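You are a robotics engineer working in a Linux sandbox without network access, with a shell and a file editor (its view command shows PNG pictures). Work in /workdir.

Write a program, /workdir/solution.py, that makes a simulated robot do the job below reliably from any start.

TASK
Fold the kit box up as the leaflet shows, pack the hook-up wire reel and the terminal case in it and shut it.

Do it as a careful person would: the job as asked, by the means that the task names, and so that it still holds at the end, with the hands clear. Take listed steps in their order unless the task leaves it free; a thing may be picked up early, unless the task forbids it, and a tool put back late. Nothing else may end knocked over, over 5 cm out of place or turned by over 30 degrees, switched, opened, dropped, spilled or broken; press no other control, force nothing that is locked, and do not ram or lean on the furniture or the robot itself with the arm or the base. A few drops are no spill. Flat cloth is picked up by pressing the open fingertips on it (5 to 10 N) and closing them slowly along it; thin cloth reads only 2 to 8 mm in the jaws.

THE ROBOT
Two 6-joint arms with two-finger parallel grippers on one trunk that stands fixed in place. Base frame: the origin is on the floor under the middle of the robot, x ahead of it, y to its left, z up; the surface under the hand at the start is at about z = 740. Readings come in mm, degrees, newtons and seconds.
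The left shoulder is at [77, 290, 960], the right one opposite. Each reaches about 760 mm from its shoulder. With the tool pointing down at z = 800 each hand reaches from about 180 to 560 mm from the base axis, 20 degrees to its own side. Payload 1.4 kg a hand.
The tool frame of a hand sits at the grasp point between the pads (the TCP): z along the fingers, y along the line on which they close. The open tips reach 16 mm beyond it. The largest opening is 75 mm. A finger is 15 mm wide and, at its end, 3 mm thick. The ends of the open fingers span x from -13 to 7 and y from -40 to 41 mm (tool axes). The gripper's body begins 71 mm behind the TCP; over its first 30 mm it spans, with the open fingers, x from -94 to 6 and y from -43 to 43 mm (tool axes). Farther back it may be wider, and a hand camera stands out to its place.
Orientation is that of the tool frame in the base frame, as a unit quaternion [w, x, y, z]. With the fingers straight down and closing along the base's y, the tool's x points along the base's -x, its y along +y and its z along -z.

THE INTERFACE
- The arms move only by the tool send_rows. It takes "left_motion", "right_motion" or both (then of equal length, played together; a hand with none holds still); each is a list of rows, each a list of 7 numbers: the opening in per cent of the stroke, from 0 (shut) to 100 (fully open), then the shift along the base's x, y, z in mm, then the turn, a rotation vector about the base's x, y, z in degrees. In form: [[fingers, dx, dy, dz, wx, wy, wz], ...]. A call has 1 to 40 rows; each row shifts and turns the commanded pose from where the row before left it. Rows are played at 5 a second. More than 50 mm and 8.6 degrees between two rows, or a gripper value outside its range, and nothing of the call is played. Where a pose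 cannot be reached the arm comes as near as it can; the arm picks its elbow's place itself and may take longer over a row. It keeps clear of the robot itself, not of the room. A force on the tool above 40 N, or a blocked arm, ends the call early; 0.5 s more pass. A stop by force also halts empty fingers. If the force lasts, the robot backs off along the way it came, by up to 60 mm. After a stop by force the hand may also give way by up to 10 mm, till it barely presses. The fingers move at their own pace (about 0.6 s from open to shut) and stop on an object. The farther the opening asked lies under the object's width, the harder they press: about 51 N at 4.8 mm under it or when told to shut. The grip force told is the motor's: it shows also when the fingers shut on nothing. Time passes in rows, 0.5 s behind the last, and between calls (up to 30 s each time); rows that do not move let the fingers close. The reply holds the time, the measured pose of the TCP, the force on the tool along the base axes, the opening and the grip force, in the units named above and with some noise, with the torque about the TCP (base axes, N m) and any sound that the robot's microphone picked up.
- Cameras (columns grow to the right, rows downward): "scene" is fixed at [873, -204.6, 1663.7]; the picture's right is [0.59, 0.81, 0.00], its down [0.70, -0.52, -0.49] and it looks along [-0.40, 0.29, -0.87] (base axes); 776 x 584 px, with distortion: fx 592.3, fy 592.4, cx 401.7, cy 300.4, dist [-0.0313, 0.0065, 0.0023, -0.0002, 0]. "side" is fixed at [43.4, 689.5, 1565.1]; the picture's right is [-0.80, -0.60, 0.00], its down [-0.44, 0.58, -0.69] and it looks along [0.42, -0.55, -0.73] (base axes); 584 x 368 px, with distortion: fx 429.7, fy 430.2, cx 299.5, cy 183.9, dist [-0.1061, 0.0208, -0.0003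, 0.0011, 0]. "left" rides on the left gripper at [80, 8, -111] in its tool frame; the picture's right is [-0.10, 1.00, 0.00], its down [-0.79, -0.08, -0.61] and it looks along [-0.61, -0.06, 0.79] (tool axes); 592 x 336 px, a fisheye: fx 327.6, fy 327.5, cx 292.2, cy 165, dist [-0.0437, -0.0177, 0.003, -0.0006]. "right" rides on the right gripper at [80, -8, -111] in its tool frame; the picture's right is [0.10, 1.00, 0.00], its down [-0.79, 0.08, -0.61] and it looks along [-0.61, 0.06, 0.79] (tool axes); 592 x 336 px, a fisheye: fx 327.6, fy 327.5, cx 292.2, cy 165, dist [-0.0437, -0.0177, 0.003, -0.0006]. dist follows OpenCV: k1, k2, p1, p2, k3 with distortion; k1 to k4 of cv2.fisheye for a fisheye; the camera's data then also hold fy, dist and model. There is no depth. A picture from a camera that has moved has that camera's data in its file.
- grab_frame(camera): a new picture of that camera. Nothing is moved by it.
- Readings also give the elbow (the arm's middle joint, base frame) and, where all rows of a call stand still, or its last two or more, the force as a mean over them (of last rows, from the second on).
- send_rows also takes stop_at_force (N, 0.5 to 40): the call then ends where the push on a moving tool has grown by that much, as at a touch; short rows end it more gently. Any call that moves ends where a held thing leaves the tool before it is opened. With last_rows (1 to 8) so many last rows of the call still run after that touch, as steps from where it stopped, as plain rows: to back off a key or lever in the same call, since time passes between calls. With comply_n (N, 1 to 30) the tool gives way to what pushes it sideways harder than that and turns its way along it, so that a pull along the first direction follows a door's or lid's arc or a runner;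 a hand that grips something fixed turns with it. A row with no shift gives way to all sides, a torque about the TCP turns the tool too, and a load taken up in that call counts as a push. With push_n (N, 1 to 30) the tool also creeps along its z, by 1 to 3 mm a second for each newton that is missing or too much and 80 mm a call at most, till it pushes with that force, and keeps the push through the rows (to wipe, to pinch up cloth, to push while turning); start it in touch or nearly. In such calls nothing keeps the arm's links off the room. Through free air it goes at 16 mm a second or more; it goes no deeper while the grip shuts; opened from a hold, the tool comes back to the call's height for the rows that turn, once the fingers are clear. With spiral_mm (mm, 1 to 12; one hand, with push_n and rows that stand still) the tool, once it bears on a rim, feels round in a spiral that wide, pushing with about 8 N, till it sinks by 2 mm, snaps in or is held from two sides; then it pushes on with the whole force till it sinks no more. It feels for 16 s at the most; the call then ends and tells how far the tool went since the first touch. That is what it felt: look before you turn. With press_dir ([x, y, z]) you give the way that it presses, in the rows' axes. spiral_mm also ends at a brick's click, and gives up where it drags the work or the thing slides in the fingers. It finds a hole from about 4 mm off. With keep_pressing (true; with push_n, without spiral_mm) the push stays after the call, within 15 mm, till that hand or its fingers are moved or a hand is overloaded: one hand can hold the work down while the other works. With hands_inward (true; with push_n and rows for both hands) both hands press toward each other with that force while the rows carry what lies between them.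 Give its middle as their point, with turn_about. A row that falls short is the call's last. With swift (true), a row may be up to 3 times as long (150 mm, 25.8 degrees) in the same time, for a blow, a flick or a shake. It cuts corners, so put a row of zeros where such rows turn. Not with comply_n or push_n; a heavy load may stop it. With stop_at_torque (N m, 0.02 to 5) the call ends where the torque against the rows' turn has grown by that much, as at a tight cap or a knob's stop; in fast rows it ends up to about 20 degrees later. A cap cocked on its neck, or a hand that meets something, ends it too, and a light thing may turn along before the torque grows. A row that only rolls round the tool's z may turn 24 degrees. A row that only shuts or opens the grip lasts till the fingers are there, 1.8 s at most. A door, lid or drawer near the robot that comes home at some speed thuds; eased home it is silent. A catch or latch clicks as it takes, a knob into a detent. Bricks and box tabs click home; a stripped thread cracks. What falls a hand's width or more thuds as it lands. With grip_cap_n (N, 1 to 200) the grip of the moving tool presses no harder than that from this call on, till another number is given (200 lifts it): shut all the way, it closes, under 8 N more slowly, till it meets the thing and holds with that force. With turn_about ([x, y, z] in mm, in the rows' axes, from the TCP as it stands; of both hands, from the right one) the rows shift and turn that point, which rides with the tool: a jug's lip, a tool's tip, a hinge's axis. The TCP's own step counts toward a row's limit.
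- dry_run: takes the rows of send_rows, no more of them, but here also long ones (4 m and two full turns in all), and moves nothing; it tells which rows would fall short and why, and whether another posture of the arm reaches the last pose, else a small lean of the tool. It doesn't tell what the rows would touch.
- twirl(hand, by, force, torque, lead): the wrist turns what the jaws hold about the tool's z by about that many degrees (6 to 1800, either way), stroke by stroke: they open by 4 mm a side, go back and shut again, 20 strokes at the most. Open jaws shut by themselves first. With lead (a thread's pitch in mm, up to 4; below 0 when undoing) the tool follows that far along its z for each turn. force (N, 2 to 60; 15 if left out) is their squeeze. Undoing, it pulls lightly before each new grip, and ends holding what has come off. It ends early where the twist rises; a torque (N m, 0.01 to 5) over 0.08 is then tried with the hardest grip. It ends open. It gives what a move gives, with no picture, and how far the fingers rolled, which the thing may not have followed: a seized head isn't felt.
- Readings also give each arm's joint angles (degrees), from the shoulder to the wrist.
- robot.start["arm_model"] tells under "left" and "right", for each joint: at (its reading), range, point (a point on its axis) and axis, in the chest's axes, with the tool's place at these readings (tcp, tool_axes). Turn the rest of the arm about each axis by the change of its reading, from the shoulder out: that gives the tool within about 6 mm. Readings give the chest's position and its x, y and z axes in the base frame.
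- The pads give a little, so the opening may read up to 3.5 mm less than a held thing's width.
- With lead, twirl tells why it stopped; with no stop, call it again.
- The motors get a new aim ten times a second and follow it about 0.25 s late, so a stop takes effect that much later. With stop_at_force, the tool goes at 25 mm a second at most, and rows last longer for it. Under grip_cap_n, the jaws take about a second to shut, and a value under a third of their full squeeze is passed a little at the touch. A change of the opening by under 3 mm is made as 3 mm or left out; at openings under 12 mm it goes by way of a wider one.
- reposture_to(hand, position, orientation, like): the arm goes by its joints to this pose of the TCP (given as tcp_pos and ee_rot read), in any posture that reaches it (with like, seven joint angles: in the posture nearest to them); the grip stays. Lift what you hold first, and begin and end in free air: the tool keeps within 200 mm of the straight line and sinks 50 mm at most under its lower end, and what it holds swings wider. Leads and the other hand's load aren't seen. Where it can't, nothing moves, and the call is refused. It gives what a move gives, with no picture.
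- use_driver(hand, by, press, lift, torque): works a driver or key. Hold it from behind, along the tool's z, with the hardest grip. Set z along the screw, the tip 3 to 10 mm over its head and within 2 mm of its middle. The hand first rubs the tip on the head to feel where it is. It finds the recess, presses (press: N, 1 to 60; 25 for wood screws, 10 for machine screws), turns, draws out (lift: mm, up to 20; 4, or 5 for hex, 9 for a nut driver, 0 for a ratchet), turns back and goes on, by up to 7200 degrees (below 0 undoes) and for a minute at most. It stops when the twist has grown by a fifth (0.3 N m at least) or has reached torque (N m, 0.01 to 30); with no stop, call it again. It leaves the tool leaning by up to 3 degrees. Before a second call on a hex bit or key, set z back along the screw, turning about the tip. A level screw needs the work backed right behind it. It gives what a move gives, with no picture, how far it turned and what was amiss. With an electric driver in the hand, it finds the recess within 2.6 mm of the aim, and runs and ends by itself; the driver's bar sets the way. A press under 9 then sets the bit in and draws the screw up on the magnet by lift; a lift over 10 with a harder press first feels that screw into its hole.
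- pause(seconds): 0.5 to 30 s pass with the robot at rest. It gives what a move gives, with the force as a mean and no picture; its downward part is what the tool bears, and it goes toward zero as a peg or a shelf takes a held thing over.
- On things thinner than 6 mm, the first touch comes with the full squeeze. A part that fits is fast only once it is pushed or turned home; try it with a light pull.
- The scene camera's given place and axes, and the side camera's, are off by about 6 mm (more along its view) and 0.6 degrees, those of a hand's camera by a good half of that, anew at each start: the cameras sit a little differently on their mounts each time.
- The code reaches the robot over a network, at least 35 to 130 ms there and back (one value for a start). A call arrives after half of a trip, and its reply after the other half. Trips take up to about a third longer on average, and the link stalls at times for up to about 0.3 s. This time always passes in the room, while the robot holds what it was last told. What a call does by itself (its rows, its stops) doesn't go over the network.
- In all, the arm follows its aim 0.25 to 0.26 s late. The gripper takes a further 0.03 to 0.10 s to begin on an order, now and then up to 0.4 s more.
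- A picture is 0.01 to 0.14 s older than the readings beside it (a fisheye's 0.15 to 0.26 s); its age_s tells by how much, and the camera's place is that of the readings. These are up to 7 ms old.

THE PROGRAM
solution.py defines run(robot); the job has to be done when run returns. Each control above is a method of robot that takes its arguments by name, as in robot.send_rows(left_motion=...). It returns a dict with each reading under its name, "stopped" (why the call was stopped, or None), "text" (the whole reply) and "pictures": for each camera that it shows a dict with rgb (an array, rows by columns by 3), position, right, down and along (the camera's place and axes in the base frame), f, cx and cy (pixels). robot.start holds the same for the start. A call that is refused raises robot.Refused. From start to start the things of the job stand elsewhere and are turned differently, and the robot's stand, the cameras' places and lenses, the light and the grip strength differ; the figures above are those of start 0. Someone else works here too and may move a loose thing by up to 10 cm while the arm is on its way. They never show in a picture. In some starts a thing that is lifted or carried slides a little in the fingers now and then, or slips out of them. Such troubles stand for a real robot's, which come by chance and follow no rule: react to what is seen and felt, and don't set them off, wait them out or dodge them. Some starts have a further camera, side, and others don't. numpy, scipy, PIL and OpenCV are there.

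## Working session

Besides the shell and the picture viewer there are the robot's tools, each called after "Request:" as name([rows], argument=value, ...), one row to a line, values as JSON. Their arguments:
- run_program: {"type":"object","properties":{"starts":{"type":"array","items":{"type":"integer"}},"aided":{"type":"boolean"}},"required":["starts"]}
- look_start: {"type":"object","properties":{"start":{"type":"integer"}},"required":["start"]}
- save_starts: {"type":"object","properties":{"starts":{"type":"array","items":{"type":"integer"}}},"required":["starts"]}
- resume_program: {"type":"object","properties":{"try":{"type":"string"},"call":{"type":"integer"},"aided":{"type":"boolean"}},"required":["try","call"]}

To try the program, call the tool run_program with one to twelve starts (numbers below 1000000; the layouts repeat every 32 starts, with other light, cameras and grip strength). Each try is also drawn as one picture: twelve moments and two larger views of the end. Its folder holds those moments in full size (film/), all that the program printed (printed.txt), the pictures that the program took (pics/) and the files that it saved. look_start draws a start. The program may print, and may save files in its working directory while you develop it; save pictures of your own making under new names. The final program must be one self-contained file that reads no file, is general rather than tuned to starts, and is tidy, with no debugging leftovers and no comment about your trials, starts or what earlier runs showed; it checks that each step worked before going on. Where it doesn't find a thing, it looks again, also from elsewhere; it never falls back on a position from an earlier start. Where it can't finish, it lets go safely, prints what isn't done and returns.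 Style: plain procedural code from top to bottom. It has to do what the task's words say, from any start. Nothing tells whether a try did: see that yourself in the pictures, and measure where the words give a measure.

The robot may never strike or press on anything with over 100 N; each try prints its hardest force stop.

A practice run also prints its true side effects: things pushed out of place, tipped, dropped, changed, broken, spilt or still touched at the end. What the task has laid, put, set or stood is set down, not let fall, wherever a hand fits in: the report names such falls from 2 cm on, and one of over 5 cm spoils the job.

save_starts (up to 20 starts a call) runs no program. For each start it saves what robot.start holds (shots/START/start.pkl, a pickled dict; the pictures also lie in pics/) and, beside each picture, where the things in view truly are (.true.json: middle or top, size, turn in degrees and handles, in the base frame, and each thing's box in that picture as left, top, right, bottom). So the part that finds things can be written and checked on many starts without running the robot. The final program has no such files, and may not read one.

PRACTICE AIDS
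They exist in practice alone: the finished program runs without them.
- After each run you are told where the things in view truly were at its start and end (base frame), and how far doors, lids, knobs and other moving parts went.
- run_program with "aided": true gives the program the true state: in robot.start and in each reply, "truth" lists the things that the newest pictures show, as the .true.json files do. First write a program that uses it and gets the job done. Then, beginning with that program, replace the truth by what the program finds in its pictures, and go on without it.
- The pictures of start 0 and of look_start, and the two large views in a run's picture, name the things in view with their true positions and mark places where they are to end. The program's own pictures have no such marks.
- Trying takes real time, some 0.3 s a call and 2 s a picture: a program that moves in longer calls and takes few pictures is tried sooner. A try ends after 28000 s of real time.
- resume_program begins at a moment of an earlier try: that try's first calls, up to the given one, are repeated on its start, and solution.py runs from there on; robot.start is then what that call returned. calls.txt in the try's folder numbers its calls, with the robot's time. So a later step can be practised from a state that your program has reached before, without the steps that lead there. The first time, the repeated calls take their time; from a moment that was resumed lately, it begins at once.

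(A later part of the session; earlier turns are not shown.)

```bash
cd /workdir && ls && cat core.py
```

```text
__pycache__
an.py
blk.py
c1.py
cam.py
clear.py
core.py
dev.py
exp.py
exp1.py
fake.py
fk.py
kin.py
last.sh
lib.py
mont.py
old
opt1.py
opt2.py
pics
poses.json
runs
shots
sol_dev.py
solution.py
start0
t1.py
task.py
v
vis.py
from types import SimpleNamespace

import cv2
import numpy as np
from scipy.spatial.transform import Rotation

S = SimpleNamespace()
LEFT, RIGHT = 1, -1
NAME = {LEFT: "left", RIGHT: "right"}
TABLE = 740.0
RAD = np.pi / 180


class GiveUp(Exception):
    pass


# ---------------------------------------------------------------- geometry

def vec(*a):
    return np.array(a, float)


def unit(a):
    return np.asarray(a, float) / np.linalg.norm(a)


def turn(degrees):
    return Rotation.from_rotvec(np.asarray(degrees, float) * RAD).as_matrix()


def turn_of(R):
    return Rotation.from_matrix(R).as_rotvec() / RAD


def rx(a):
    return turn([a, 0, 0])


def ry(a):
    return turn([0, a, 0])


def rz(a):
    return turn([0, 0, a])


def cos(a):
    return np.cos(a * RAD)


def sin(a):
    return np.sin(a * RAD)


DOWN = np.diag([-1.0, 1.0, -1.0])
TIP = vec(0, 0, 16)
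APEX = vec(5.3, 39.4, 16)

# ---------------------------------------------------------------- the blank


def mirrored(outline):
    return [(u, -v) for u, v in outline[::-1]]


def whole(half):
    return half + mirrored(half)


SIDE = [(63.3, 81.5), (63.3, 129.4), (-63.3, 129.4), (-63.3, 81.5)]
FRONT_EAR = [(-63.3, 127.4), (-103, 127.4), (-122.3, 117.4), (-122.3, 84.2), (-63.3, 84.2)]
BACK_EAR = [(63.3, 84.2), (118.8, 84.2), (118.8, 117), (99, 127.4), (63.3, 127.4)]
WING = [(231, 77), (216.3, 116.9), (166, 116.9), (143, 105.2), (127.6, 92.7), (120.2, 77)]
INNER = [(-121.5, 78), (-166, 75.4), (-166, 62), (-169, 61), (-169, 29), (-166, 28)]
SLOT = [(-62.2, 26.2), (-62.2, 62.8), (-57.6, 62.8), (-57.6, 26.2)]
# panel: parent, point on the crease, axis of the crease, outline, numbers of its cut edges
PANELS = {
    "base": (None, (0, 0), (1, 0), whole([(66.6, 81.5), (-66.6, 81.5)]), []),
    "left side": ("base", (0, 81.5), (1, 0), SIDE, [1]),
    "right side": ("base", (0, -81.5), (-1, 0), mirrored(SIDE), [1]),
    "left front ear": ("left side", (-63.3, 0), (0, 1), FRONT_EAR, [0, 1, 2, 3]),
    "right front ear": ("right side", (-63.3, 0), (0, 1), mirrored(FRONT_EAR), [0, 1, 2, 3]),
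    "left back ear": ("left side", (63.3, 0), (0, -1), BACK_EAR, [0, 1, 2, 3]),
    "right back ear": ("right side", (63.3, 0), (0, -1), mirrored(BACK_EAR), [0, 1, 2, 3]),
    "front wall": ("base", (-66.6, 0), (0, 1), whole([(-66.6, 82), (-114.6, 82)]), [0, 2]),
    "wall top": ("front wall", (-114.6, 0), (0, 1), whole([(-114.6, 78), (-121.5, 78)]), [0, 2]),
    "inner wall": ("wall top", (-121.5, 0), (0, 1), whole(INNER), [0, 1, 3, 5, 7, 9, 10]),
    "back wall": ("base", (66.6, 0), (0, -1), whole([(114.5, 81), (66.6, 81)]), [0, 2]),
    "lid": ("back wall", (114.5, 0), (0, -1), whole([(237.6, 77), (114.5, 77)]), []),
    "left lid wing": ("lid", (0, 77), (1, 0), WING, [0, 1, 2, 3, 4]),
    "right lid wing": ("lid", (0, -77), (-1, 0), mirrored(WING), [0, 1, 2, 3, 4]),
    "lid flap": ("lid", (237.6, 0), (0, -1), whole([(277.5, 61), (237.6, 72)]), [0, 2, 3]),
}
PARTS = list(PANELS)


def edge_samples():
    """Points along the cut edges: panel, u, v and the edge's direction."""
    rows = []
    for k, (_, _, _, outline, cut) in enumerate(PANELS.values()):
        edges = [(outline[i], outline[(i + 1) % len(outline)]) for i in cut]
        if k == 0:
            edges = [(s[i], s[(i + 1) % 4]) for s in (SLOT, mirrored(SLOT)) for i in range(4)]
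        for a, b in edges:
            a, d = vec(*a), vec(*b) - a
            length = np.linalg.norm(d)
            n = max(1, int((length - 2) / 4))
            rows += [[k, *(a + unit(d) * (1 + (length - 2) * (i + 0.5) / n)), *unit(d)] for i in range(n)]
    return np.array(rows)


def half_planes(outline):
    p = cv2.convexHull(np.float32(outline))[:, 0]
    d = np.roll(p, -1, 0) - p
    n = np.c_[d[:, 1], -d[:, 0]] / np.linalg.norm(d, axis=1)[:, None]
    return np.c_[n, (n * p).sum(1)]


def creases_above(part):
    return [] if part == "base" else [part] + creases_above(PANELS[part][0])


SAMPLES = edge_samples()
OWNER = SAMPLES[:, 0].astype(int)
HULLS = [half_planes(p[3]) for p in PANELS.values()]
CARRIES = np.array([[a in creases_above(b) for a in PARTS] for b in PARTS])
CREASE_AT = np.array([[*p[1], 0.0] for p in PANELS.values()])
CREASE_AXIS = np.array([[*p[2], 0.0] for p in PANELS.values()])


def panel_frames(angles):
    """Rotation and origin of every panel in the box's frame."""
    folds = turn(CREASE_AXIS * angles[:, None])
    Rs, ts = [np.eye(3)], [vec(0, 0, 1.5)]
    for k in range(1, len(PARTS)):
        up = PARTS.index(PANELS[PARTS[k]][0])
        ts.append(ts[up] + Rs[up] @ (CREASE_AT[k] - folds[k] @ CREASE_AT[k]))
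        Rs.append(Rs[up] @ folds[k])
    return np.array(Rs), np.array(ts)


# ---------------------------------------------------------------- what is believed
# One Kalman state: for each arm its joint offsets, its stand's shift and its camera's
# mount; then the box's place and turn; then the angle of every crease.

ARM = {LEFT: 0, RIGHT: 15}
BOX = slice(30, 33)
FOLD = slice(33, 33 + len(PARTS))
ARM_SPREAD = [0.7, 0.7, 0.7, 3, 3, 3, 8, 8, 8, 2.5, 2.5, 2.5, 0.35, 0.35, 0.35]


def fold(part):
    return S.x[FOLD][PARTS.index(part)]


def believe(index, value, spread):
    S.x[index] = value
    S.P[index, :] = S.P[:, index] = 0
    S.P[index, index] = spread ** 2


def expect(part, angle, spread):
    believe(FOLD.start + PARTS.index(part), angle, spread)


def doubt_box(mm, degrees):
    S.P[BOX, BOX] += np.diag([mm, mm, degrees]) ** 2


def box_frame(x=None):
    cx, cy, yaw = (S.x if x is None else x)[BOX]
    return vec(cx, cy, TABLE), rz(yaw)


# ---------------------------------------------------------------- the arms

JOINTS = [0, 1, 3, 4, 5, 6]
STIFFNESS = vec(70, 70, 70, 10, 11, 10) * RAD
FLEX = vec(0.15, 0.05, 0.02, 0.75, 0, 0)
FRICTION = vec(0.25, 0.85, 0.5, 0.42, 0.41, 0.45)
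BACKLASH = vec(0.17, 0, 0, 0, 0, 0)


def joint_frames(h, q):
    """TCP, tool axes, and each joint's point and axis, for joint angles in degrees."""
    arm = S.arm[h]
    R, t, points, axes = np.eye(3), np.zeros(3), [], []
    for point, axis, Q in zip(arm.points, arm.axes, turn(arm.axes * (q - arm.at)[:, None])):
        points.append(R @ point + t)
        axes.append(R @ axis)
        t, R = t + R @ (point - Q @ point), R @ Q
    return R @ arm.tcp + t, R @ arm.tool, np.array(points), np.array(axes)


def forward(h, q):
    """Pose of the point between the fingertips, and its Jacobian (mm and degrees by degrees)."""
    p, R, points, axes = joint_frames(h, q)
    p = p + R @ TIP
    return p, R, np.vstack([np.cross(axes, p - points).T * RAD, axes.T])


def inverse(h, p, R, q):
    """Joint angles near q for a pose of the fingertips, and how far they miss it."""
    scale = vec(1, 1, 1, 5, 5, 5)
    for _ in range(30):
        p0, R0, J = forward(h, q)
        miss = np.r_[p - p0, turn_of(R @ R0.T)] * scale
        if np.abs(miss).max() < 0.005:
            break
        J = J * scale[:, None]
        step = np.linalg.solve(J.T @ J + 0.002 * np.eye(6), J.T @ miss)
        q = q + step * min(1, 20 / np.abs(step).max())
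    return q, np.linalg.norm(miss)


def read_pose(h):
    w, x, y, z = S.reply[NAME[h] + "_ee_rot"]
    R = Rotation.from_quat([x, y, z, w]).as_matrix()
    return vec(*S.reply[NAME[h] + "_tcp_pos"]) + R @ TIP, R


def read_joints(h):
    return inverse(h, *read_pose(h), vec(*S.reply[NAME[h] + "_joint angles"])[JOINTS])[0]


def true_pose(h, q, x=None):
    """Where the fingertips really are when the motors read q."""
    x = (S.x if x is None else x)[ARM[h]:]
    p, R, _ = forward(h, q + x[:6] - S.arm[h].slack)
    return p + x[6:9], R


def width_of(h):
    return S.reply[NAME[h] + "_gripper_width"]


def take_readings(h):
    """Makes the measured pose the wanted one, as the robot does after a stop."""
    arm = S.arm[h]
    arm.q, arm.sent = read_joints(h), read_pose(h)
    arm.wrench, arm.slack = np.zeros(6), np.zeros(6)


def set_up(robot):
    S.robot, S.reply, S.arm = robot, robot.start, {}
    S.x = np.zeros(FOLD.stop)
    S.P = np.diag(np.r_[ARM_SPREAD, ARM_SPREAD, 10, 10, 3, np.full(len(PARTS), 0.01)] ** 2)
    chest = vec(*robot.start["chest position"])
    for h, name in NAME.items():
        model = robot.start["arm_model"][name]
        axes = np.array(model["axis"])[JOINTS]
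        S.arm[h] = SimpleNamespace(
            at=vec(*model["at"])[JOINTS], range=np.array(model["range"])[JOINTS],
            points=np.array(model["point"])[JOINTS] + chest, axes=axes / np.linalg.norm(axes, axis=1)[:, None],
            tcp=vec(*model["tcp"]) + chest, tool=Rotation.from_matrix(np.array(model["tool_axes"]).T).as_matrix(),
            width=min(75.0, width_of(h)), heading=np.zeros(6), seen_at=np.zeros(6))
        take_readings(h)


def way(point, R, width, force=(0, 0, 0), finger=0, torque=(0, 0, 0), side=LEFT, frame=None):
    """A waypoint, given in the box's frame and mirrored for side=RIGHT.

    point is the middle between the fingertips, or the tip of finger +1 or -1; force acts there."""
    origin, B = frame or box_frame()
    M = np.diag([1.0, side, 1.0])
    lever = R @ vec(0, finger * width / 2, 0)
    torque = np.cross(lever / 1000, force) + torque
    return (origin + B @ M @ (point - lever), B @ M @ R @ M, width,
            np.r_[B @ M @ force, side * B @ M @ torque])


ROOM = (np.zeros(3), np.eye(3))


def here(h):
    arm = S.arm[h]
    return (*true_pose(h, arm.q), arm.width, arm.wrench)


def rows_to(h, p, R, width, wrench):
    """Rows that aim the soft joints past a pose by their friction and by the load they are to bear."""
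    arm, x = S.arm[h], S.x[ARM[h]:]
    before = arm.q + x[:6] - arm.slack
    q, miss = inverse(h, p - x[6:9], R, before)
    if miss > 2 or np.any(q - x[:6] < arm.range[:, 0] - 3) or np.any(q - x[:6] > arm.range[:, 1] + 3):
        raise GiveUp(f"the {NAME[h]} hand can't reach {p.round()}")
    J = forward(h, q)[2]
    torque = J[:3].T @ wrench[:3] / RAD / 1000 + J[3:].T @ wrench[3:]
    arm.heading = np.clip(arm.heading + (q - before) / 0.1, -1, 1)
    arm.slack = FLEX * torque + BACKLASH * np.tanh((torque + 0.3 * arm.heading) / 0.1)
    arm.q, arm.width, arm.wrench = q - x[:6] + arm.slack, width, wrench
    p, R, _ = forward(h, arm.q + FRICTION * arm.heading + torque / STIFFNESS)
    shift = p - R @ TIP - (arm.sent[0] - arm.sent[1] @ TIP)
    row = np.r_[width / 0.75, shift, turn_of(R @ arm.sent[1].T)]
    arm.sent = p, R
    return row


def move(paths, speed=25, spin=6, ramp=4, rest=0, **options):
    """Moves one hand or both along waypoints; speed, spin and ramp are mm, degrees and N a row."""
    rows = {h: [] for h in paths}
    for goals in zip(*paths.values()):
        legs = {h: (here(h), goal) for h, goal in zip(paths, goals)}
        n = max(int(np.ceil(max(np.linalg.norm(b[0] - a[0]) / speed, np.linalg.norm(turn_of(b[1] @ a[1].T)) / spin,
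                                np.linalg.norm(b[3][:3] - a[3][:3]) / ramp, 1e-3))) for a, b in legs.values())
        for t in np.arange(1, n + 1) / n:
            step = {h: rows_to(h, a[0] + (b[0] - a[0]) * t, turn(turn_of(b[1] @ a[1].T) * t) @ a[1],
                               a[2] + (b[2] - a[2]) * t, a[3] + (b[3] - a[3]) * t) for h, (a, b) in legs.items()}
            parts = 1 + int(max(max(np.linalg.norm(r[1:4]) / 48, np.linalg.norm(r[4:]) / 8.3) for r in step.values()))
            for h, r in step.items():
                rows[h] += [[float(np.clip(r[0], 0, 100)), *(r[1:] / parts).tolist()]] * parts
    for h in paths:
        rows[h] += [rows[h][-1][:1] + [0.0] * 6] * rest
    for first in range(0, len(next(iter(rows.values()))), 40):
        S.reply = S.robot.send_rows(**{NAME[h] + "_motion": r[first:first + 40] for h, r in rows.items()}, **options)
        if S.reply["stopped"]:
            for h in paths:
                take_readings(h)
            return False
    return True


def lag(h):
    """How far the fingertips are from where they are wanted, in the box's frame."""
    return box_frame()[1].T @ (true_pose(h, read_joints(h))[0] - here(h)[0])


# ---------------------------------------------------------------- seeing

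def lens(cam, X):
    x, y, z = X[..., 0], X[..., 1], X[..., 2]
    k = cam["dist"]
    if cam["model"] == "fisheye":
        r = np.hypot(x, y) + 1e-9
        th = np.minimum(np.arctan2(r, z), 1.4)
        d = th * np.polyval([k[3], k[2], k[1], k[0], 1], th * th) / r
        a, b = x * d, y * d
    else:
        x, y = x / z, y / z
        r2 = x * x + y * y
        s = np.polyval([k[4], k[1], k[0], 1], r2)
        a = x * s + 2 * k[2] * x * y + k[3] * (r2 + 2 * x * x)
        b = y * s + k[2] * (r2 + 2 * y * y) + 2 * k[3] * x * y
    return np.stack([cam["f"] * a + cam["cx"], cam["fy"] * b + cam["cy"]], -1)


def picture(source):
    """A new picture of a hand's camera or of a fixed one."""
    name = NAME.get(source, source)
    cam = dict(S.robot.grab_frame(camera=name)["pictures"][name], hand=source if source in NAME else None)
    cam["eye"] = vec(*cam["position"])
    cam["axes"] = Rotation.from_matrix(np.array([cam["right"], cam["down"], cam["along"]]).T).as_matrix()
    cam["soft"] = cv2.GaussianBlur(cam["rgb"].astype(np.float32), (0, 0), 0.7)
    if cam["hand"]:
        p, R = read_pose(source)
        cam.update(q=read_joints(source), mount=(R.T @ (cam["eye"] - p), R.T @ cam["axes"]), width=width_of(source))
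    return cam


def mount_of(cam, x):
    x = x[ARM[cam["hand"]]:]
    return cam["mount"][0] + x[9:12], turn(x[12:15]) @ cam["mount"][1]


def camera_in_room(cam, x):
    if not cam["hand"]:
        return cam["eye"], cam["axes"]
    p, R = true_pose(cam["hand"], cam["q"], x)
    eye, axes = mount_of(cam, x)
    return p + R @ eye, R @ axes


def camera_in_box(cam, x):
    (origin, B), (eye, axes) = box_frame(x), camera_in_room(cam, x)
    return B.T @ (eye - origin), B.T @ axes


def find_fingertips(cam):
    """Fixes a hand camera's mount by the two open fingertips, seen against the card."""
    def predict(x):
        eye, axes = mount_of(cam, x)
        return lens(cam, (np.array([APEX * [1, -1, 1], APEX]) - TIP - eye) @ axes).ravel()

    seen = []
    for px in predict(S.x).reshape(2, 2):
        x0, y0 = np.int32(px) - [35, 28]
        light = cv2.resize(cam["soft"][y0:y0 + 70, x0:x0 + 70].max(2), None, fx=4, fy=4)
        dark, bright = np.percentile(light[180:], 8), np.median(light[:100])
        _, labels, stats, _ = cv2.connectedComponentsWithStats(np.uint8(light < (dark + bright) / 2))
        if bright < 1.7 * dark or len(stats) < 2:
            return False
        ys, xs = np.nonzero(labels == 1 + np.argmax(stats[1:, 4]))
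        top = ys < ys.min() + 12
        seen += [x0 + xs[top].mean() / 4 - 0.375, y0 + ys[top].mean() / 4 - 0.375]
    miss = seen - predict(S.x)
    H = np.array([predict(S.x + 0.1 * e) - predict(S.x) for e in np.eye(len(S.x))]).T / 0.1
    spread = H @ S.P @ H.T + 0.8 ** 2 * np.eye(4)
    if miss @ np.linalg.solve(spread, miss) > 25:
        return False
    gain = S.P @ H.T @ np.linalg.inv(spread)
    S.x, S.P = S.x + gain @ miss, S.P - gain @ H @ S.P
    return True


def covered(Rs, ts, eye, P, own):
    """Which points have another panel in front of them, and which have one behind them."""
    front, behind = np.zeros(len(P), bool), np.zeros(len(P), bool)
    for k, hull in enumerate(HULLS):
        e = Rs[k].T @ (eye - ts[k])
        D = (P - ts[k]) @ Rs[k] - e
        t = (np.sign(e[2]) * 1.5 - e[2]) / np.where(abs(D[:, 2]) < 1e-6, 1e-6, D[:, 2])
        hit = (((e[:2] + D[:, :2] * t[:, None]) @ hull[:, :2].T - hull[:, 2]).max(1) < 0.5) & (own != k) & (t > 0)
        front |= hit & (t < 0.99)
        behind |= hit & (t > 1.01)
    return front, behind


def edges_in_view(cam, eye, axes, angles):
    """The edge samples that a camera should show, with their pixels and outward normals."""
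    Rs, ts = panel_frames(angles)
    R = Rs[OWNER]
    face = np.sign(((eye - ts[OWNER]) * R[:, :, 2]).sum(1))
    local = np.c_[SAMPLES[:, 1:3], 1.5 * face]
    P = np.einsum("nij,nj->ni", R, local) + ts[OWNER]
    along = np.einsum("nij,nj->ni", R[:, :, :2], SAMPLES[:, 3:5])
    px = lens(cam, (P - eye) @ axes)
    d = lens(cam, (P + along - eye) @ axes) - px
    out = lens(cam, (P + np.cross(along, R[:, :, 2]) - eye) @ axes) - px
    normal = np.c_[d[:, 1], -d[:, 0]] / (np.linalg.norm(d, axis=1)[:, None] + 1e-9)
    normal *= np.sign((normal * out).sum(1))[:, None]
    sight = (eye - P) / np.linalg.norm(eye - P, axis=1)[:, None]
    front, behind = covered(Rs, ts, eye, P, OWNER)
    ok = ~front & np.all((px > 3) & (px < vec(*cam["rgb"].shape[1::-1]) - 4), axis=1)
    ok &= (abs((sight * R[:, :, 2]).sum(1)) > 0.15) & (((P - eye) @ axes)[:, 2] > 20)
    return SimpleNamespace(owner=OWNER[ok], local=local[ok], px=px[ok], normal=normal[ok], on_card=behind[ok])


def seek_edges(cam, view, reach):
    """Searches along each normal for the card's edge; gives where it is and whether it was found."""
    steps = np.arange(-reach - 5, reach + 6)
    X = np.float32(view.px[:, None] + view.normal[:, None] * steps[None, :, None])
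    across = np.float32(view.normal[:, ::-1] * [1, -1])[:, None]
    red, green, blue = np.moveaxis(sum(
        cv2.remap(cam["soft"], X + across * j, None, cv2.INTER_LINEAR, borderMode=cv2.BORDER_REPLICATE)
        for j in (-1, 0, 1)) / 3, 2, 0)
    warm = (red - blue) / (red + blue + 10)
    card = (warm > 0.11) & (warm < 0.5) & (green > blue) & (green > 0.66 * red) & (red > 45)
    finger = (warm < 0.11) & (warm > -0.07) & (red + green + blue < 200)
    tone = red - 0.4 * blue

    def at(A, j):
        return A[:, 5 + j:len(steps) - 5 + j]

    drop = (at(tone, -1) - at(tone, 1)) / (at(tone, -3) + 15)
    drop = np.where(view.on_card[:, None], np.maximum(drop, -0.7 * drop), drop)
    drop = drop * (at(card, -3) & ~(at(finger, 3) & at(finger, 5)))
    best = np.argmax(drop * np.exp(-0.5 * (steps[5:-5] / (0.9 * reach)) ** 2), 1)
    i, j = np.arange(len(best)), np.clip(best, 1, 2 * reach - 1)
    a, b, c = drop[i, j - 1], drop[i, j], drop[i, j + 1]
    offset = j - reach + np.clip(0.5 * (a - c) / np.minimum(a - 2 * b + c, -1e-6), -1, 1)
    return view.px + view.normal * offset[:, None], (b > 0.12) & (best == j)


def fit_box(cam, reaches=(12, 8, 5, 3, 3), wobble=1.0):
    """Fits the box's edges in a picture. Gives the new state, its covariance and the edges that match."""
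    n = len(S.x)
    prior = np.zeros((n + 6, n + 6))
    prior[:n, :n] = S.P
    prior[n:, n:] = np.diag(np.repeat([0.4, 0.08] if cam["hand"] else [6, 0.6], 3) * wobble) ** 2
    weight0, x0 = np.linalg.inv(prior), np.r_[S.x, np.zeros(6)]

    def camera(x):
        eye, axes = camera_in_box(cam, x)
        return eye + x[n:n + 3], turn(x[n + 3:]) @ axes

    x, moves = x0.copy(), np.zeros((6, n + 6))
    eye, axes = camera(x)
    for i in [*range(FOLD.start), *range(n, n + 6)]:
        e, a = camera(x + 0.01 * np.eye(n + 6)[i])
        moves[:, i] = np.r_[e - eye, turn_of(a @ axes.T)] / 0.01
    for reach in reaches:
        view = edges_in_view(cam, *camera(x), x[FOLD])
        if len(view.px) < 10:
            return S.x, S.P, view.owner[:0], view.owner
        seen, found = seek_edges(cam, view, reach)
        for _ in range(4):
            (eye, axes), (Rs, ts) = camera(x), panel_frames(x[FOLD])
            P = np.einsum("nij,nj->ni", Rs[view.owner], view.local) + ts[view.owner]
            px = lens(cam, (P - eye) @ axes)
            miss = ((seen - px) * view.normal).sum(1)
            G = np.stack([((lens(cam, (P + 0.1 * e - eye) @ axes) - px) * view.normal).sum(1) for e in np.eye(3)], 1) / 0.1
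            H = -np.c_[G, np.cross(P - eye, G) * RAD] @ moves
            pivots, hinges = np.einsum("kij,kj->ki", Rs, CREASE_AT) + ts, np.einsum("kij,kj->ki", Rs, CREASE_AXIS)
            H[:, FOLD] = (np.cross(P[:, None] - pivots, G[:, None]) * hinges).sum(2) * CARRIES[view.owner] * RAD
            w = found / (1 + (miss / (reach / 4)) ** 2) / (0.4 * reach) ** 2
            weight = weight0 + H.T @ (H * w[:, None])
            x = x + np.linalg.solve(weight, H.T @ (w * miss) + weight0 @ (x0 - x))
    cam["fitted"] = camera(x)
    return x[:n], np.linalg.inv(weight)[:n, :n], view.owner[found & (abs(miss) < 1.5)], view.owner


def look(h, reaches=(12, 8, 5, 3, 3)):
    """Takes a picture with a hand's camera and corrects the state by it."""
    cam, arm, first = picture(h), S.arm[h], ARM[h]
    drift = np.minimum(abs(cam["q"] - arm.seen_at), 40) * vec(0.001, 0.001, 0.001, 0.004, 0.004, 0.004)
    S.P[first:first + 6, first:first + 6] += np.diag(drift ** 2)
    arm.seen_at = cam["q"]
    S.x, S.P, cam["matched"], cam["expected"] = fit_box(cam, reaches, 1 + np.linalg.norm(arm.wrench[:3]) / 4)
    return cam
```

```bash
cd /workdir && cat task.py
```

```text
from core import *

BENCH = vec(428, 0, 0)
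WIDE = (30, 20, 12, 8, 5, 3, 3)
SPRING = 20


def part(side, name):
    return f"{NAME[side]} {name}"


def lean(out=0, back=0, roll=0):
    """Tool axes for the left hand: its top leans out to its own side and back toward the robot,
    and its body is rolled toward the other hand."""
    return rx(-out) @ ry(-back) @ rz(-roll) @ DOWN


def corner_drop(R, width=0):
    """How far the lowest corner of the fingertips lies under their middle."""
    return 5.5 * abs(R[2, 0]) + (width / 2 + 3) * abs(R[2, 1])


def park(h):
    return way(vec(280, 300, 930), DOWN, 75, side=h, frame=ROOM)


def raised(h, mm):
    p, R, width, _ = here(h)
    return p + [0, 0, mm], R, width, np.zeros(6)


def relax(h):
    """A waypoint where the hand really is, without any push."""
    return (*true_pose(h, read_joints(h)), S.arm[h].width, np.zeros(6))


def survey():
    for h in (LEFT, RIGHT):
        move({-h: [park(-h)], h: [way(vec(0, 0, 150), lean(back=10), 75, side=h)]}, speed=35, rest=1)
        find_fingertips(look(h, WIDE))
        for p, R in (((-30, 40, 90), lean(20, 0, 80)), ((20, -10, 70), lean(0, 25, -20)), ((-40, 0, 70), lean(25, 10, 30))):
            move({h: [way(vec(*p), R, 75, side=h)]}, speed=35, spin=8, rest=1)
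            find_fingertips(look(h))


def centre_blank():
    """Slides the blank under two fingertips to where both hands reach all of it."""
    def finger(h, spot, height, force=(0, 0, 0)):
        away = spot - S.arm[h].points[0]
        R = rz(np.arctan2(away[1], away[0]) / RAD) @ lean(back=22)
        return way(spot + [0, 0, height + corner_drop(R)], R, 0, force, frame=ROOM)

    for _ in range(14):
        (origin, B), off = box_frame(), BENCH - S.x[BOX]
        if np.linalg.norm(off[:2]) < 7 and abs(off[2]) < 4:
            return
        grips = {h: vec(-35, 85 * h, 3) for h in NAME}
        spots = {h: origin + B @ g for h, g in grips.items()}
        needs = {h: vec(*BENCH[:2], TABLE) + rz(BENCH[2]) @ g - spots[h] for h, g in grips.items()}
        share = min(1, 35 / max(np.linalg.norm(d) for d in needs.values()))
        off = off * share
        shifts = {h: origin + [*off[:2], 0] + rz(off[2]) @ B @ g - spots[h] for h, g in grips.items()}
        ends = {h: spots[h] + shifts[h] * (1.25 + 8 / (np.linalg.norm(shifts[h]) + 2)) for h in NAME}
        pull = {h: 3.5 * shifts[h] / (np.linalg.norm(shifts[h]) + 2) - [0, 0, 6] for h in NAME}
        move({h: [finger(h, spots[h], 60), finger(h, spots[h], 10)] for h in NAME})
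        move({h: [finger(h, spots[h], 0), finger(h, spots[h], 0, pull[h]), finger(h, ends[h], 0, pull[h]),
                  finger(h, ends[h], 0)] for h in NAME}, speed=6)
        move({h: [finger(h, ends[h], 90)] for h in NAME}, rest=1)
        S.x[BOX] += off
        doubt_box(8, 3)
        look(LEFT, WIDE)
        look(RIGHT)
    raise GiveUp("the blank doesn't slide into reach")


def press_base(h, force=18):
    """Holds the base down with the shut fingertips."""
    R = lean(out=28, back=10)
    spot = vec(3, 16, 3 + corner_drop(R))
    move({h: [way(spot + [0, 0, 80], R, 0, side=h), way(spot + [0, 0, 10], R, 0, side=h)]})
    move({h: [way(spot, R, 0, side=h), way(spot, R, 0, (0, 0, -force), side=h)]}, speed=5)


def lift_off(h):
    p, R, width, _ = here(h)
    move({h: [(p, R, width, np.zeros(6)), raised(h, 90)]})


def set_after(angle):
    """The angle that a crease springs back to from a fold this far."""
    return 0.55 * (angle - 10)


def fold_for(angle):
    return angle / 0.55 + 10


def flap_of(h, name):
    """A flap that is creased to the base. In its own frame it lies along y, seen as by the left hand."""
    origin, B = box_frame()
    if name == "front wall":
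        return SimpleNamespace(name=name, length=99.4, torque=0.23, tilt=15, stance=rz(-90) @ ACROSS, finger=-1,
                               frame=(origin + B @ vec(-66.6, 20 * h, 1.5), B @ rz(90 * h)))
    return SimpleNamespace(name=name, length=48, torque=0.18, tilt=25, stance=DOWN, finger=1, frame=(origin + B @ vec(0, 81.5 * h, 1.5), B))


ACROSS = lean(out=27, roll=90)


def on_flap(angle, r):
    """A point on a flap's outer face, and the directions along it and across it."""
    radial, normal = vec(0, cos(angle), sin(angle)), vec(0, -sin(angle), cos(angle))
    return r * radial - 1.5 * normal, radial, normal


def prise(h, flap):
    """Lifts a flat flap by the friction of one pad on its edge, till its crease takes a set."""
    R, need = rx(-8) @ flap.stance, 1600 * flap.torque / flap.length

    def pad(angle, push=0, lift=0, gap=0, height=0):
        point, radial, normal = on_flap(angle, flap.length + gap)
        return way(point + [0, 0, height + 5.5 * abs(R[2, 0])], R, 40, lift * normal - push * radial, flap.finger, side=h, frame=flap.frame)

    move({h: [pad(0, gap=8, height=70), pad(0, gap=8, height=14)]}, rest=1)
    look(h)
    push = 1.92 * need
    move({h: [pad(0, 0, -2.5, gap=8), pad(0, 1, -2.5), pad(0, push, -2), pad(7, push, need / 3), pad(14, push, need / 1.5), pad(21, push, need),
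              pad(27, push, need), pad(33, 0.9 * push, 0.8 * need)]}, speed=5)
    probe("prised")
    move({h: [pad(15, push / 3, 0), pad(12, gap=12)]}, speed=5)
    expect(flap.name, 12, 6)
    move({h: [pad(12, gap=12, height=30)]}, rest=1)
    look(h, WIDE)


def swing(h, at, start, ends, force):
    """Bends a crease along its arc, suiting the push to how far the finger trails.

    at(angle, force) is the pushing finger's waypoint. Tells whether the finger stayed on the card."""
    angle = start
    for end in ends:
        arc = np.linspace(angle, end, int((end - angle) / 10) + 2)[1:]
        if not move({h: [at(a, force * min(1, (a - start) / (fold_for(max(0, start)) - start))) for a in arc]}, speed=7, rest=1):
            return False
        trail = -lag(h) @ box_frame()[1].T @ unit(here(h)[3][:3])
        note(f"swing {end:.0f} force {force:.1f} trail {trail:.1f}", h)
        if abs(trail) > 15:
            return False
        angle, force = end, max(0.3, force + 0.1 * trail)
    return True


def bend(h, flap, goal, hold=0):
    """Bends a flap that stands clear of the table over to an angle, with one pad behind it."""
    R, start = rx(-flap.tilt) @ flap.stance, fold(flap.name)
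    depth = min(16, (on_flap(start, flap.length)[0][2] - 5.5 * abs(R[2, 0])) / cos(flap.tilt))

    def pad(angle, force, gap=0):
        point, radial, normal = on_flap(angle, flap.length)
        point = point - vec(0, sin(flap.tilt), cos(flap.tilt)) * depth if angle < 90 - flap.tilt else point - radial * depth
        force *= np.interp(angle, [55, 70], [1 - depth / flap.length, 1])
        push = force * (normal - radial * np.interp(angle, [10, 30, 60], [1.2, 0.6, 0]))
        return way(point + [0, gap, 0], R, 35, push, flap.finger, side=h, frame=flap.frame)

    move({h: [pad(start, 0, gap=12)]}, speed=10)
    force = 1000 * flap.torque / (flap.length - depth)
    swing(h, pad, start, [a for a in (100, 125) if a < goal] + [goal], 0.9 * force)
    if hold:
        move({h: [pad(goal, hold)]}, ramp=2)
        S.robot.pause(seconds=7)
    probe("over")
    back = set_after(goal) * (1.16 if hold else 1)
    move({h: [pad(a, force * (a - back) / (goal - back)) for a in np.linspace(goal, back, 5)[1:]] + [pad(back - 8, 0, gap=12)]}, speed=12)
    expect(flap.name, back, 5)


def view_side(h):
    move({h: [raised(h, 30), way(vec(0, 110, 90), lean(out=35, roll=80), 75, side=h)]}, spin=8, rest=1)
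    doubt_box(2, 1)
    look(h, WIDE)


def fold_sides():
    for h in (LEFT, RIGHT):
        move({h: [way(vec(0, 130, 110), lean(out=8), 40, side=h)]})
        press_base(-h)
        side = flap_of(h, part(h, "side"))
        prise(h, side)
        bend(h, side, 70)
        look(h, WIDE)
        bend(h, side, 142, hold=11)
        view_side(h)
        lift_off(-h)


def bulge(R, normal, rise):
    """How far the shut fingers stand out from their tips' middle toward a wall that reaches up by rise."""
    corners = np.array([[x, y, 0] for x in (-5.5, 5.5) for y in (-3, 3)]) @ R.T
    edges = np.array([[-0.76, 0, -1], [-0.76, 0, -1], [0, -0.28, -1], [0, 0.28, -1]]) @ R.T
    return (np.r_[corners, corners + edges * (rise - corners[:, 2:]) / edges[:, 2:]] @ normal).max()


def push_ear(h, end, goal):
    """Swings the ear at the front (end=-1) or back (end=1) of a side inward.

    The finger begins low on the ear, where it doesn't tip the side over."""
    name = part(h, "front ear" if end < 0 else "back ear")
    start = fold(name)

    def tip(angle, force, gap=0, height=0):
        R = lean(out=np.interp(angle, [40, 130], [30, 10]), back=np.interp(angle, [20, 80], [12, 33] if end < 0 else [15, 0]))
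        radial, normal = vec(end * cos(angle), -sin(angle), 0), vec(-end * sin(angle), -cos(angle), 0)
        z = np.interp(angle, [0, 30, 70, 100], [9, 15, 26, 29] if end < 0 else [9, 13, 19, 22])
        point = vec(63.3 * end, 82, z + height) + 45 * radial - (1.5 + bulge(R, normal, 45 - z) + gap) * normal
        return way(point, R, 0, force * (normal + radial * np.interp(angle, [90, 120], [0, 0.6])), side=h)

    move({h: [tip(start, 0, 15, 60), tip(start, 0, 15, 10), tip(start, 0, 10)]}, speed=15, spin=8)
    move({h: [tip(10, 2), tip(25, 2)]}, speed=7)
    for a in (50, 75, 100, 120, goal):
        move({h: [tip(a - 10, 1.2), tip(a, 1.2)]}, speed=7, rest=1)
        probe(str(a))
    S.robot.pause(seconds=6)
    probe("held")
    back = set_after(goal) * 1.16
    move({h: [tip(a, 0) for a in (goal - 20, back + 15, back)] + [tip(back, 0, 6, 50)]}, speed=12, rest=1)
    probe("free")
    expect(name, back, 6)


def right_side(h):
    """Stands a side upright again that its ears have drawn outward."""
    R = lean(out=30)
    move({h: [way(vec(0, 115, 80), R, 0, side=h), way(vec(0, 115, 36), R, 0, side=h)]}, speed=15, spin=8)
    move({h: [way(vec(0, 85, 36), R, 0, (0, -2.5, 0), side=h)]}, speed=7, rest=1)
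    probe("pushed")
    move({h: [way(vec(0, 105, 40), R, 0, side=h)]}, speed=10, rest=1)
    probe("free")


def fold_ears():
    for h in (RIGHT, LEFT):
        move({h: [way(vec(0, 130, 110), lean(out=27), 0, side=h)]})
        press_base(-h, force=14)
        for end in (-1, 1):
            push_ear(h, end, 140)
        right_side(h)
        view_side(h)
        lift_off(-h)


def raise_front():
    h = LEFT
    flap = flap_of(h, "front wall")
    move({h: [way(vec(-120, 60, 110), ACROSS, 40, side=h)]}, spin=8)
    press_base(-h, force=20)
    prise(h, flap)
    bend(h, flap, 92)
    move({h: [raised(h, 40)]}, rest=1)
    look(h, WIDE)


def on_inner(wall, top, inner, r):
    """A point on the inner wall's outer face, and the direction into that face."""
    angles = np.cumsum([wall, top, inner])
    normal = vec(sin(angles[2]), 0, cos(angles[2]))
    return vec(-66.6 - cos(angles) @ [48, 6.9, r], 22, 1.5 + sin(angles) @ [48, 6.9, r]) - 1.5 * normal, normal


def roll_front():
    h = LEFT
    start = fold("front wall")

    def tip(wall, top, inner, force, width=52, gap=0):
        point, normal = on_inner(wall, top, inner, 31)
        slope = wall + top + inner
        R = ry(-np.interp(slope, [50, 90, 180], [17, 22, 3])) @ ACROSS
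        edge = np.interp(slope, [160, 200], [3, 0]) + np.interp(slope, [40, 85], [12, 0])
        return way(point - [edge + gap, 0, -2], R, width, force * normal, finger=1, side=h)

    p, *rest = tip(start, 0, 0, 0, 14, gap=8)
    move({h: [(p + [0, 0, 60], *rest), (p, *rest)]}, speed=15)
    for stage in ([(start, 0, 0, 0, 14), (70, 3, 3, 1.2, 14), (88, 5, 5, 3, 26)], [(90, 15, 8, 8, 38), (90, 30, 8, 6.5)], [(90, 50, 8, 5.5), (90, 70, 8, 5.5)],
                  [(90, 90, 8, 5.5)], [(90, 93, 20, 9)], [(90, 93, 35, 8, 47)], [(90, 93, 50, 7, 39)], [(90, 93, 65, 7, 30)], [(90, 93, 80, 7, 20)]):
        move({h: [tip(*a) for a in stage]}, speed=5, rest=1)
        probe(str(stage[-1]))
    p, R, *_ = tip(90, 90, 90, 0, 10)
    move({h: [(p, R, 0, np.zeros(6))]}, speed=3, rest=4)
    probe("squeezed")
    move({h: [(p, R, 40, np.zeros(6))]}, rest=2)
    move({h: [way(vec(-64, 45, 65), ACROSS, 40, side=h), way(vec(-70, 70, 110), ACROSS, 40, side=h)]}, rest=1)
    probe("free")
    look(h)
    lift_off(-h)


def probe(tag):
    pass


def note(*a):
    pass
```

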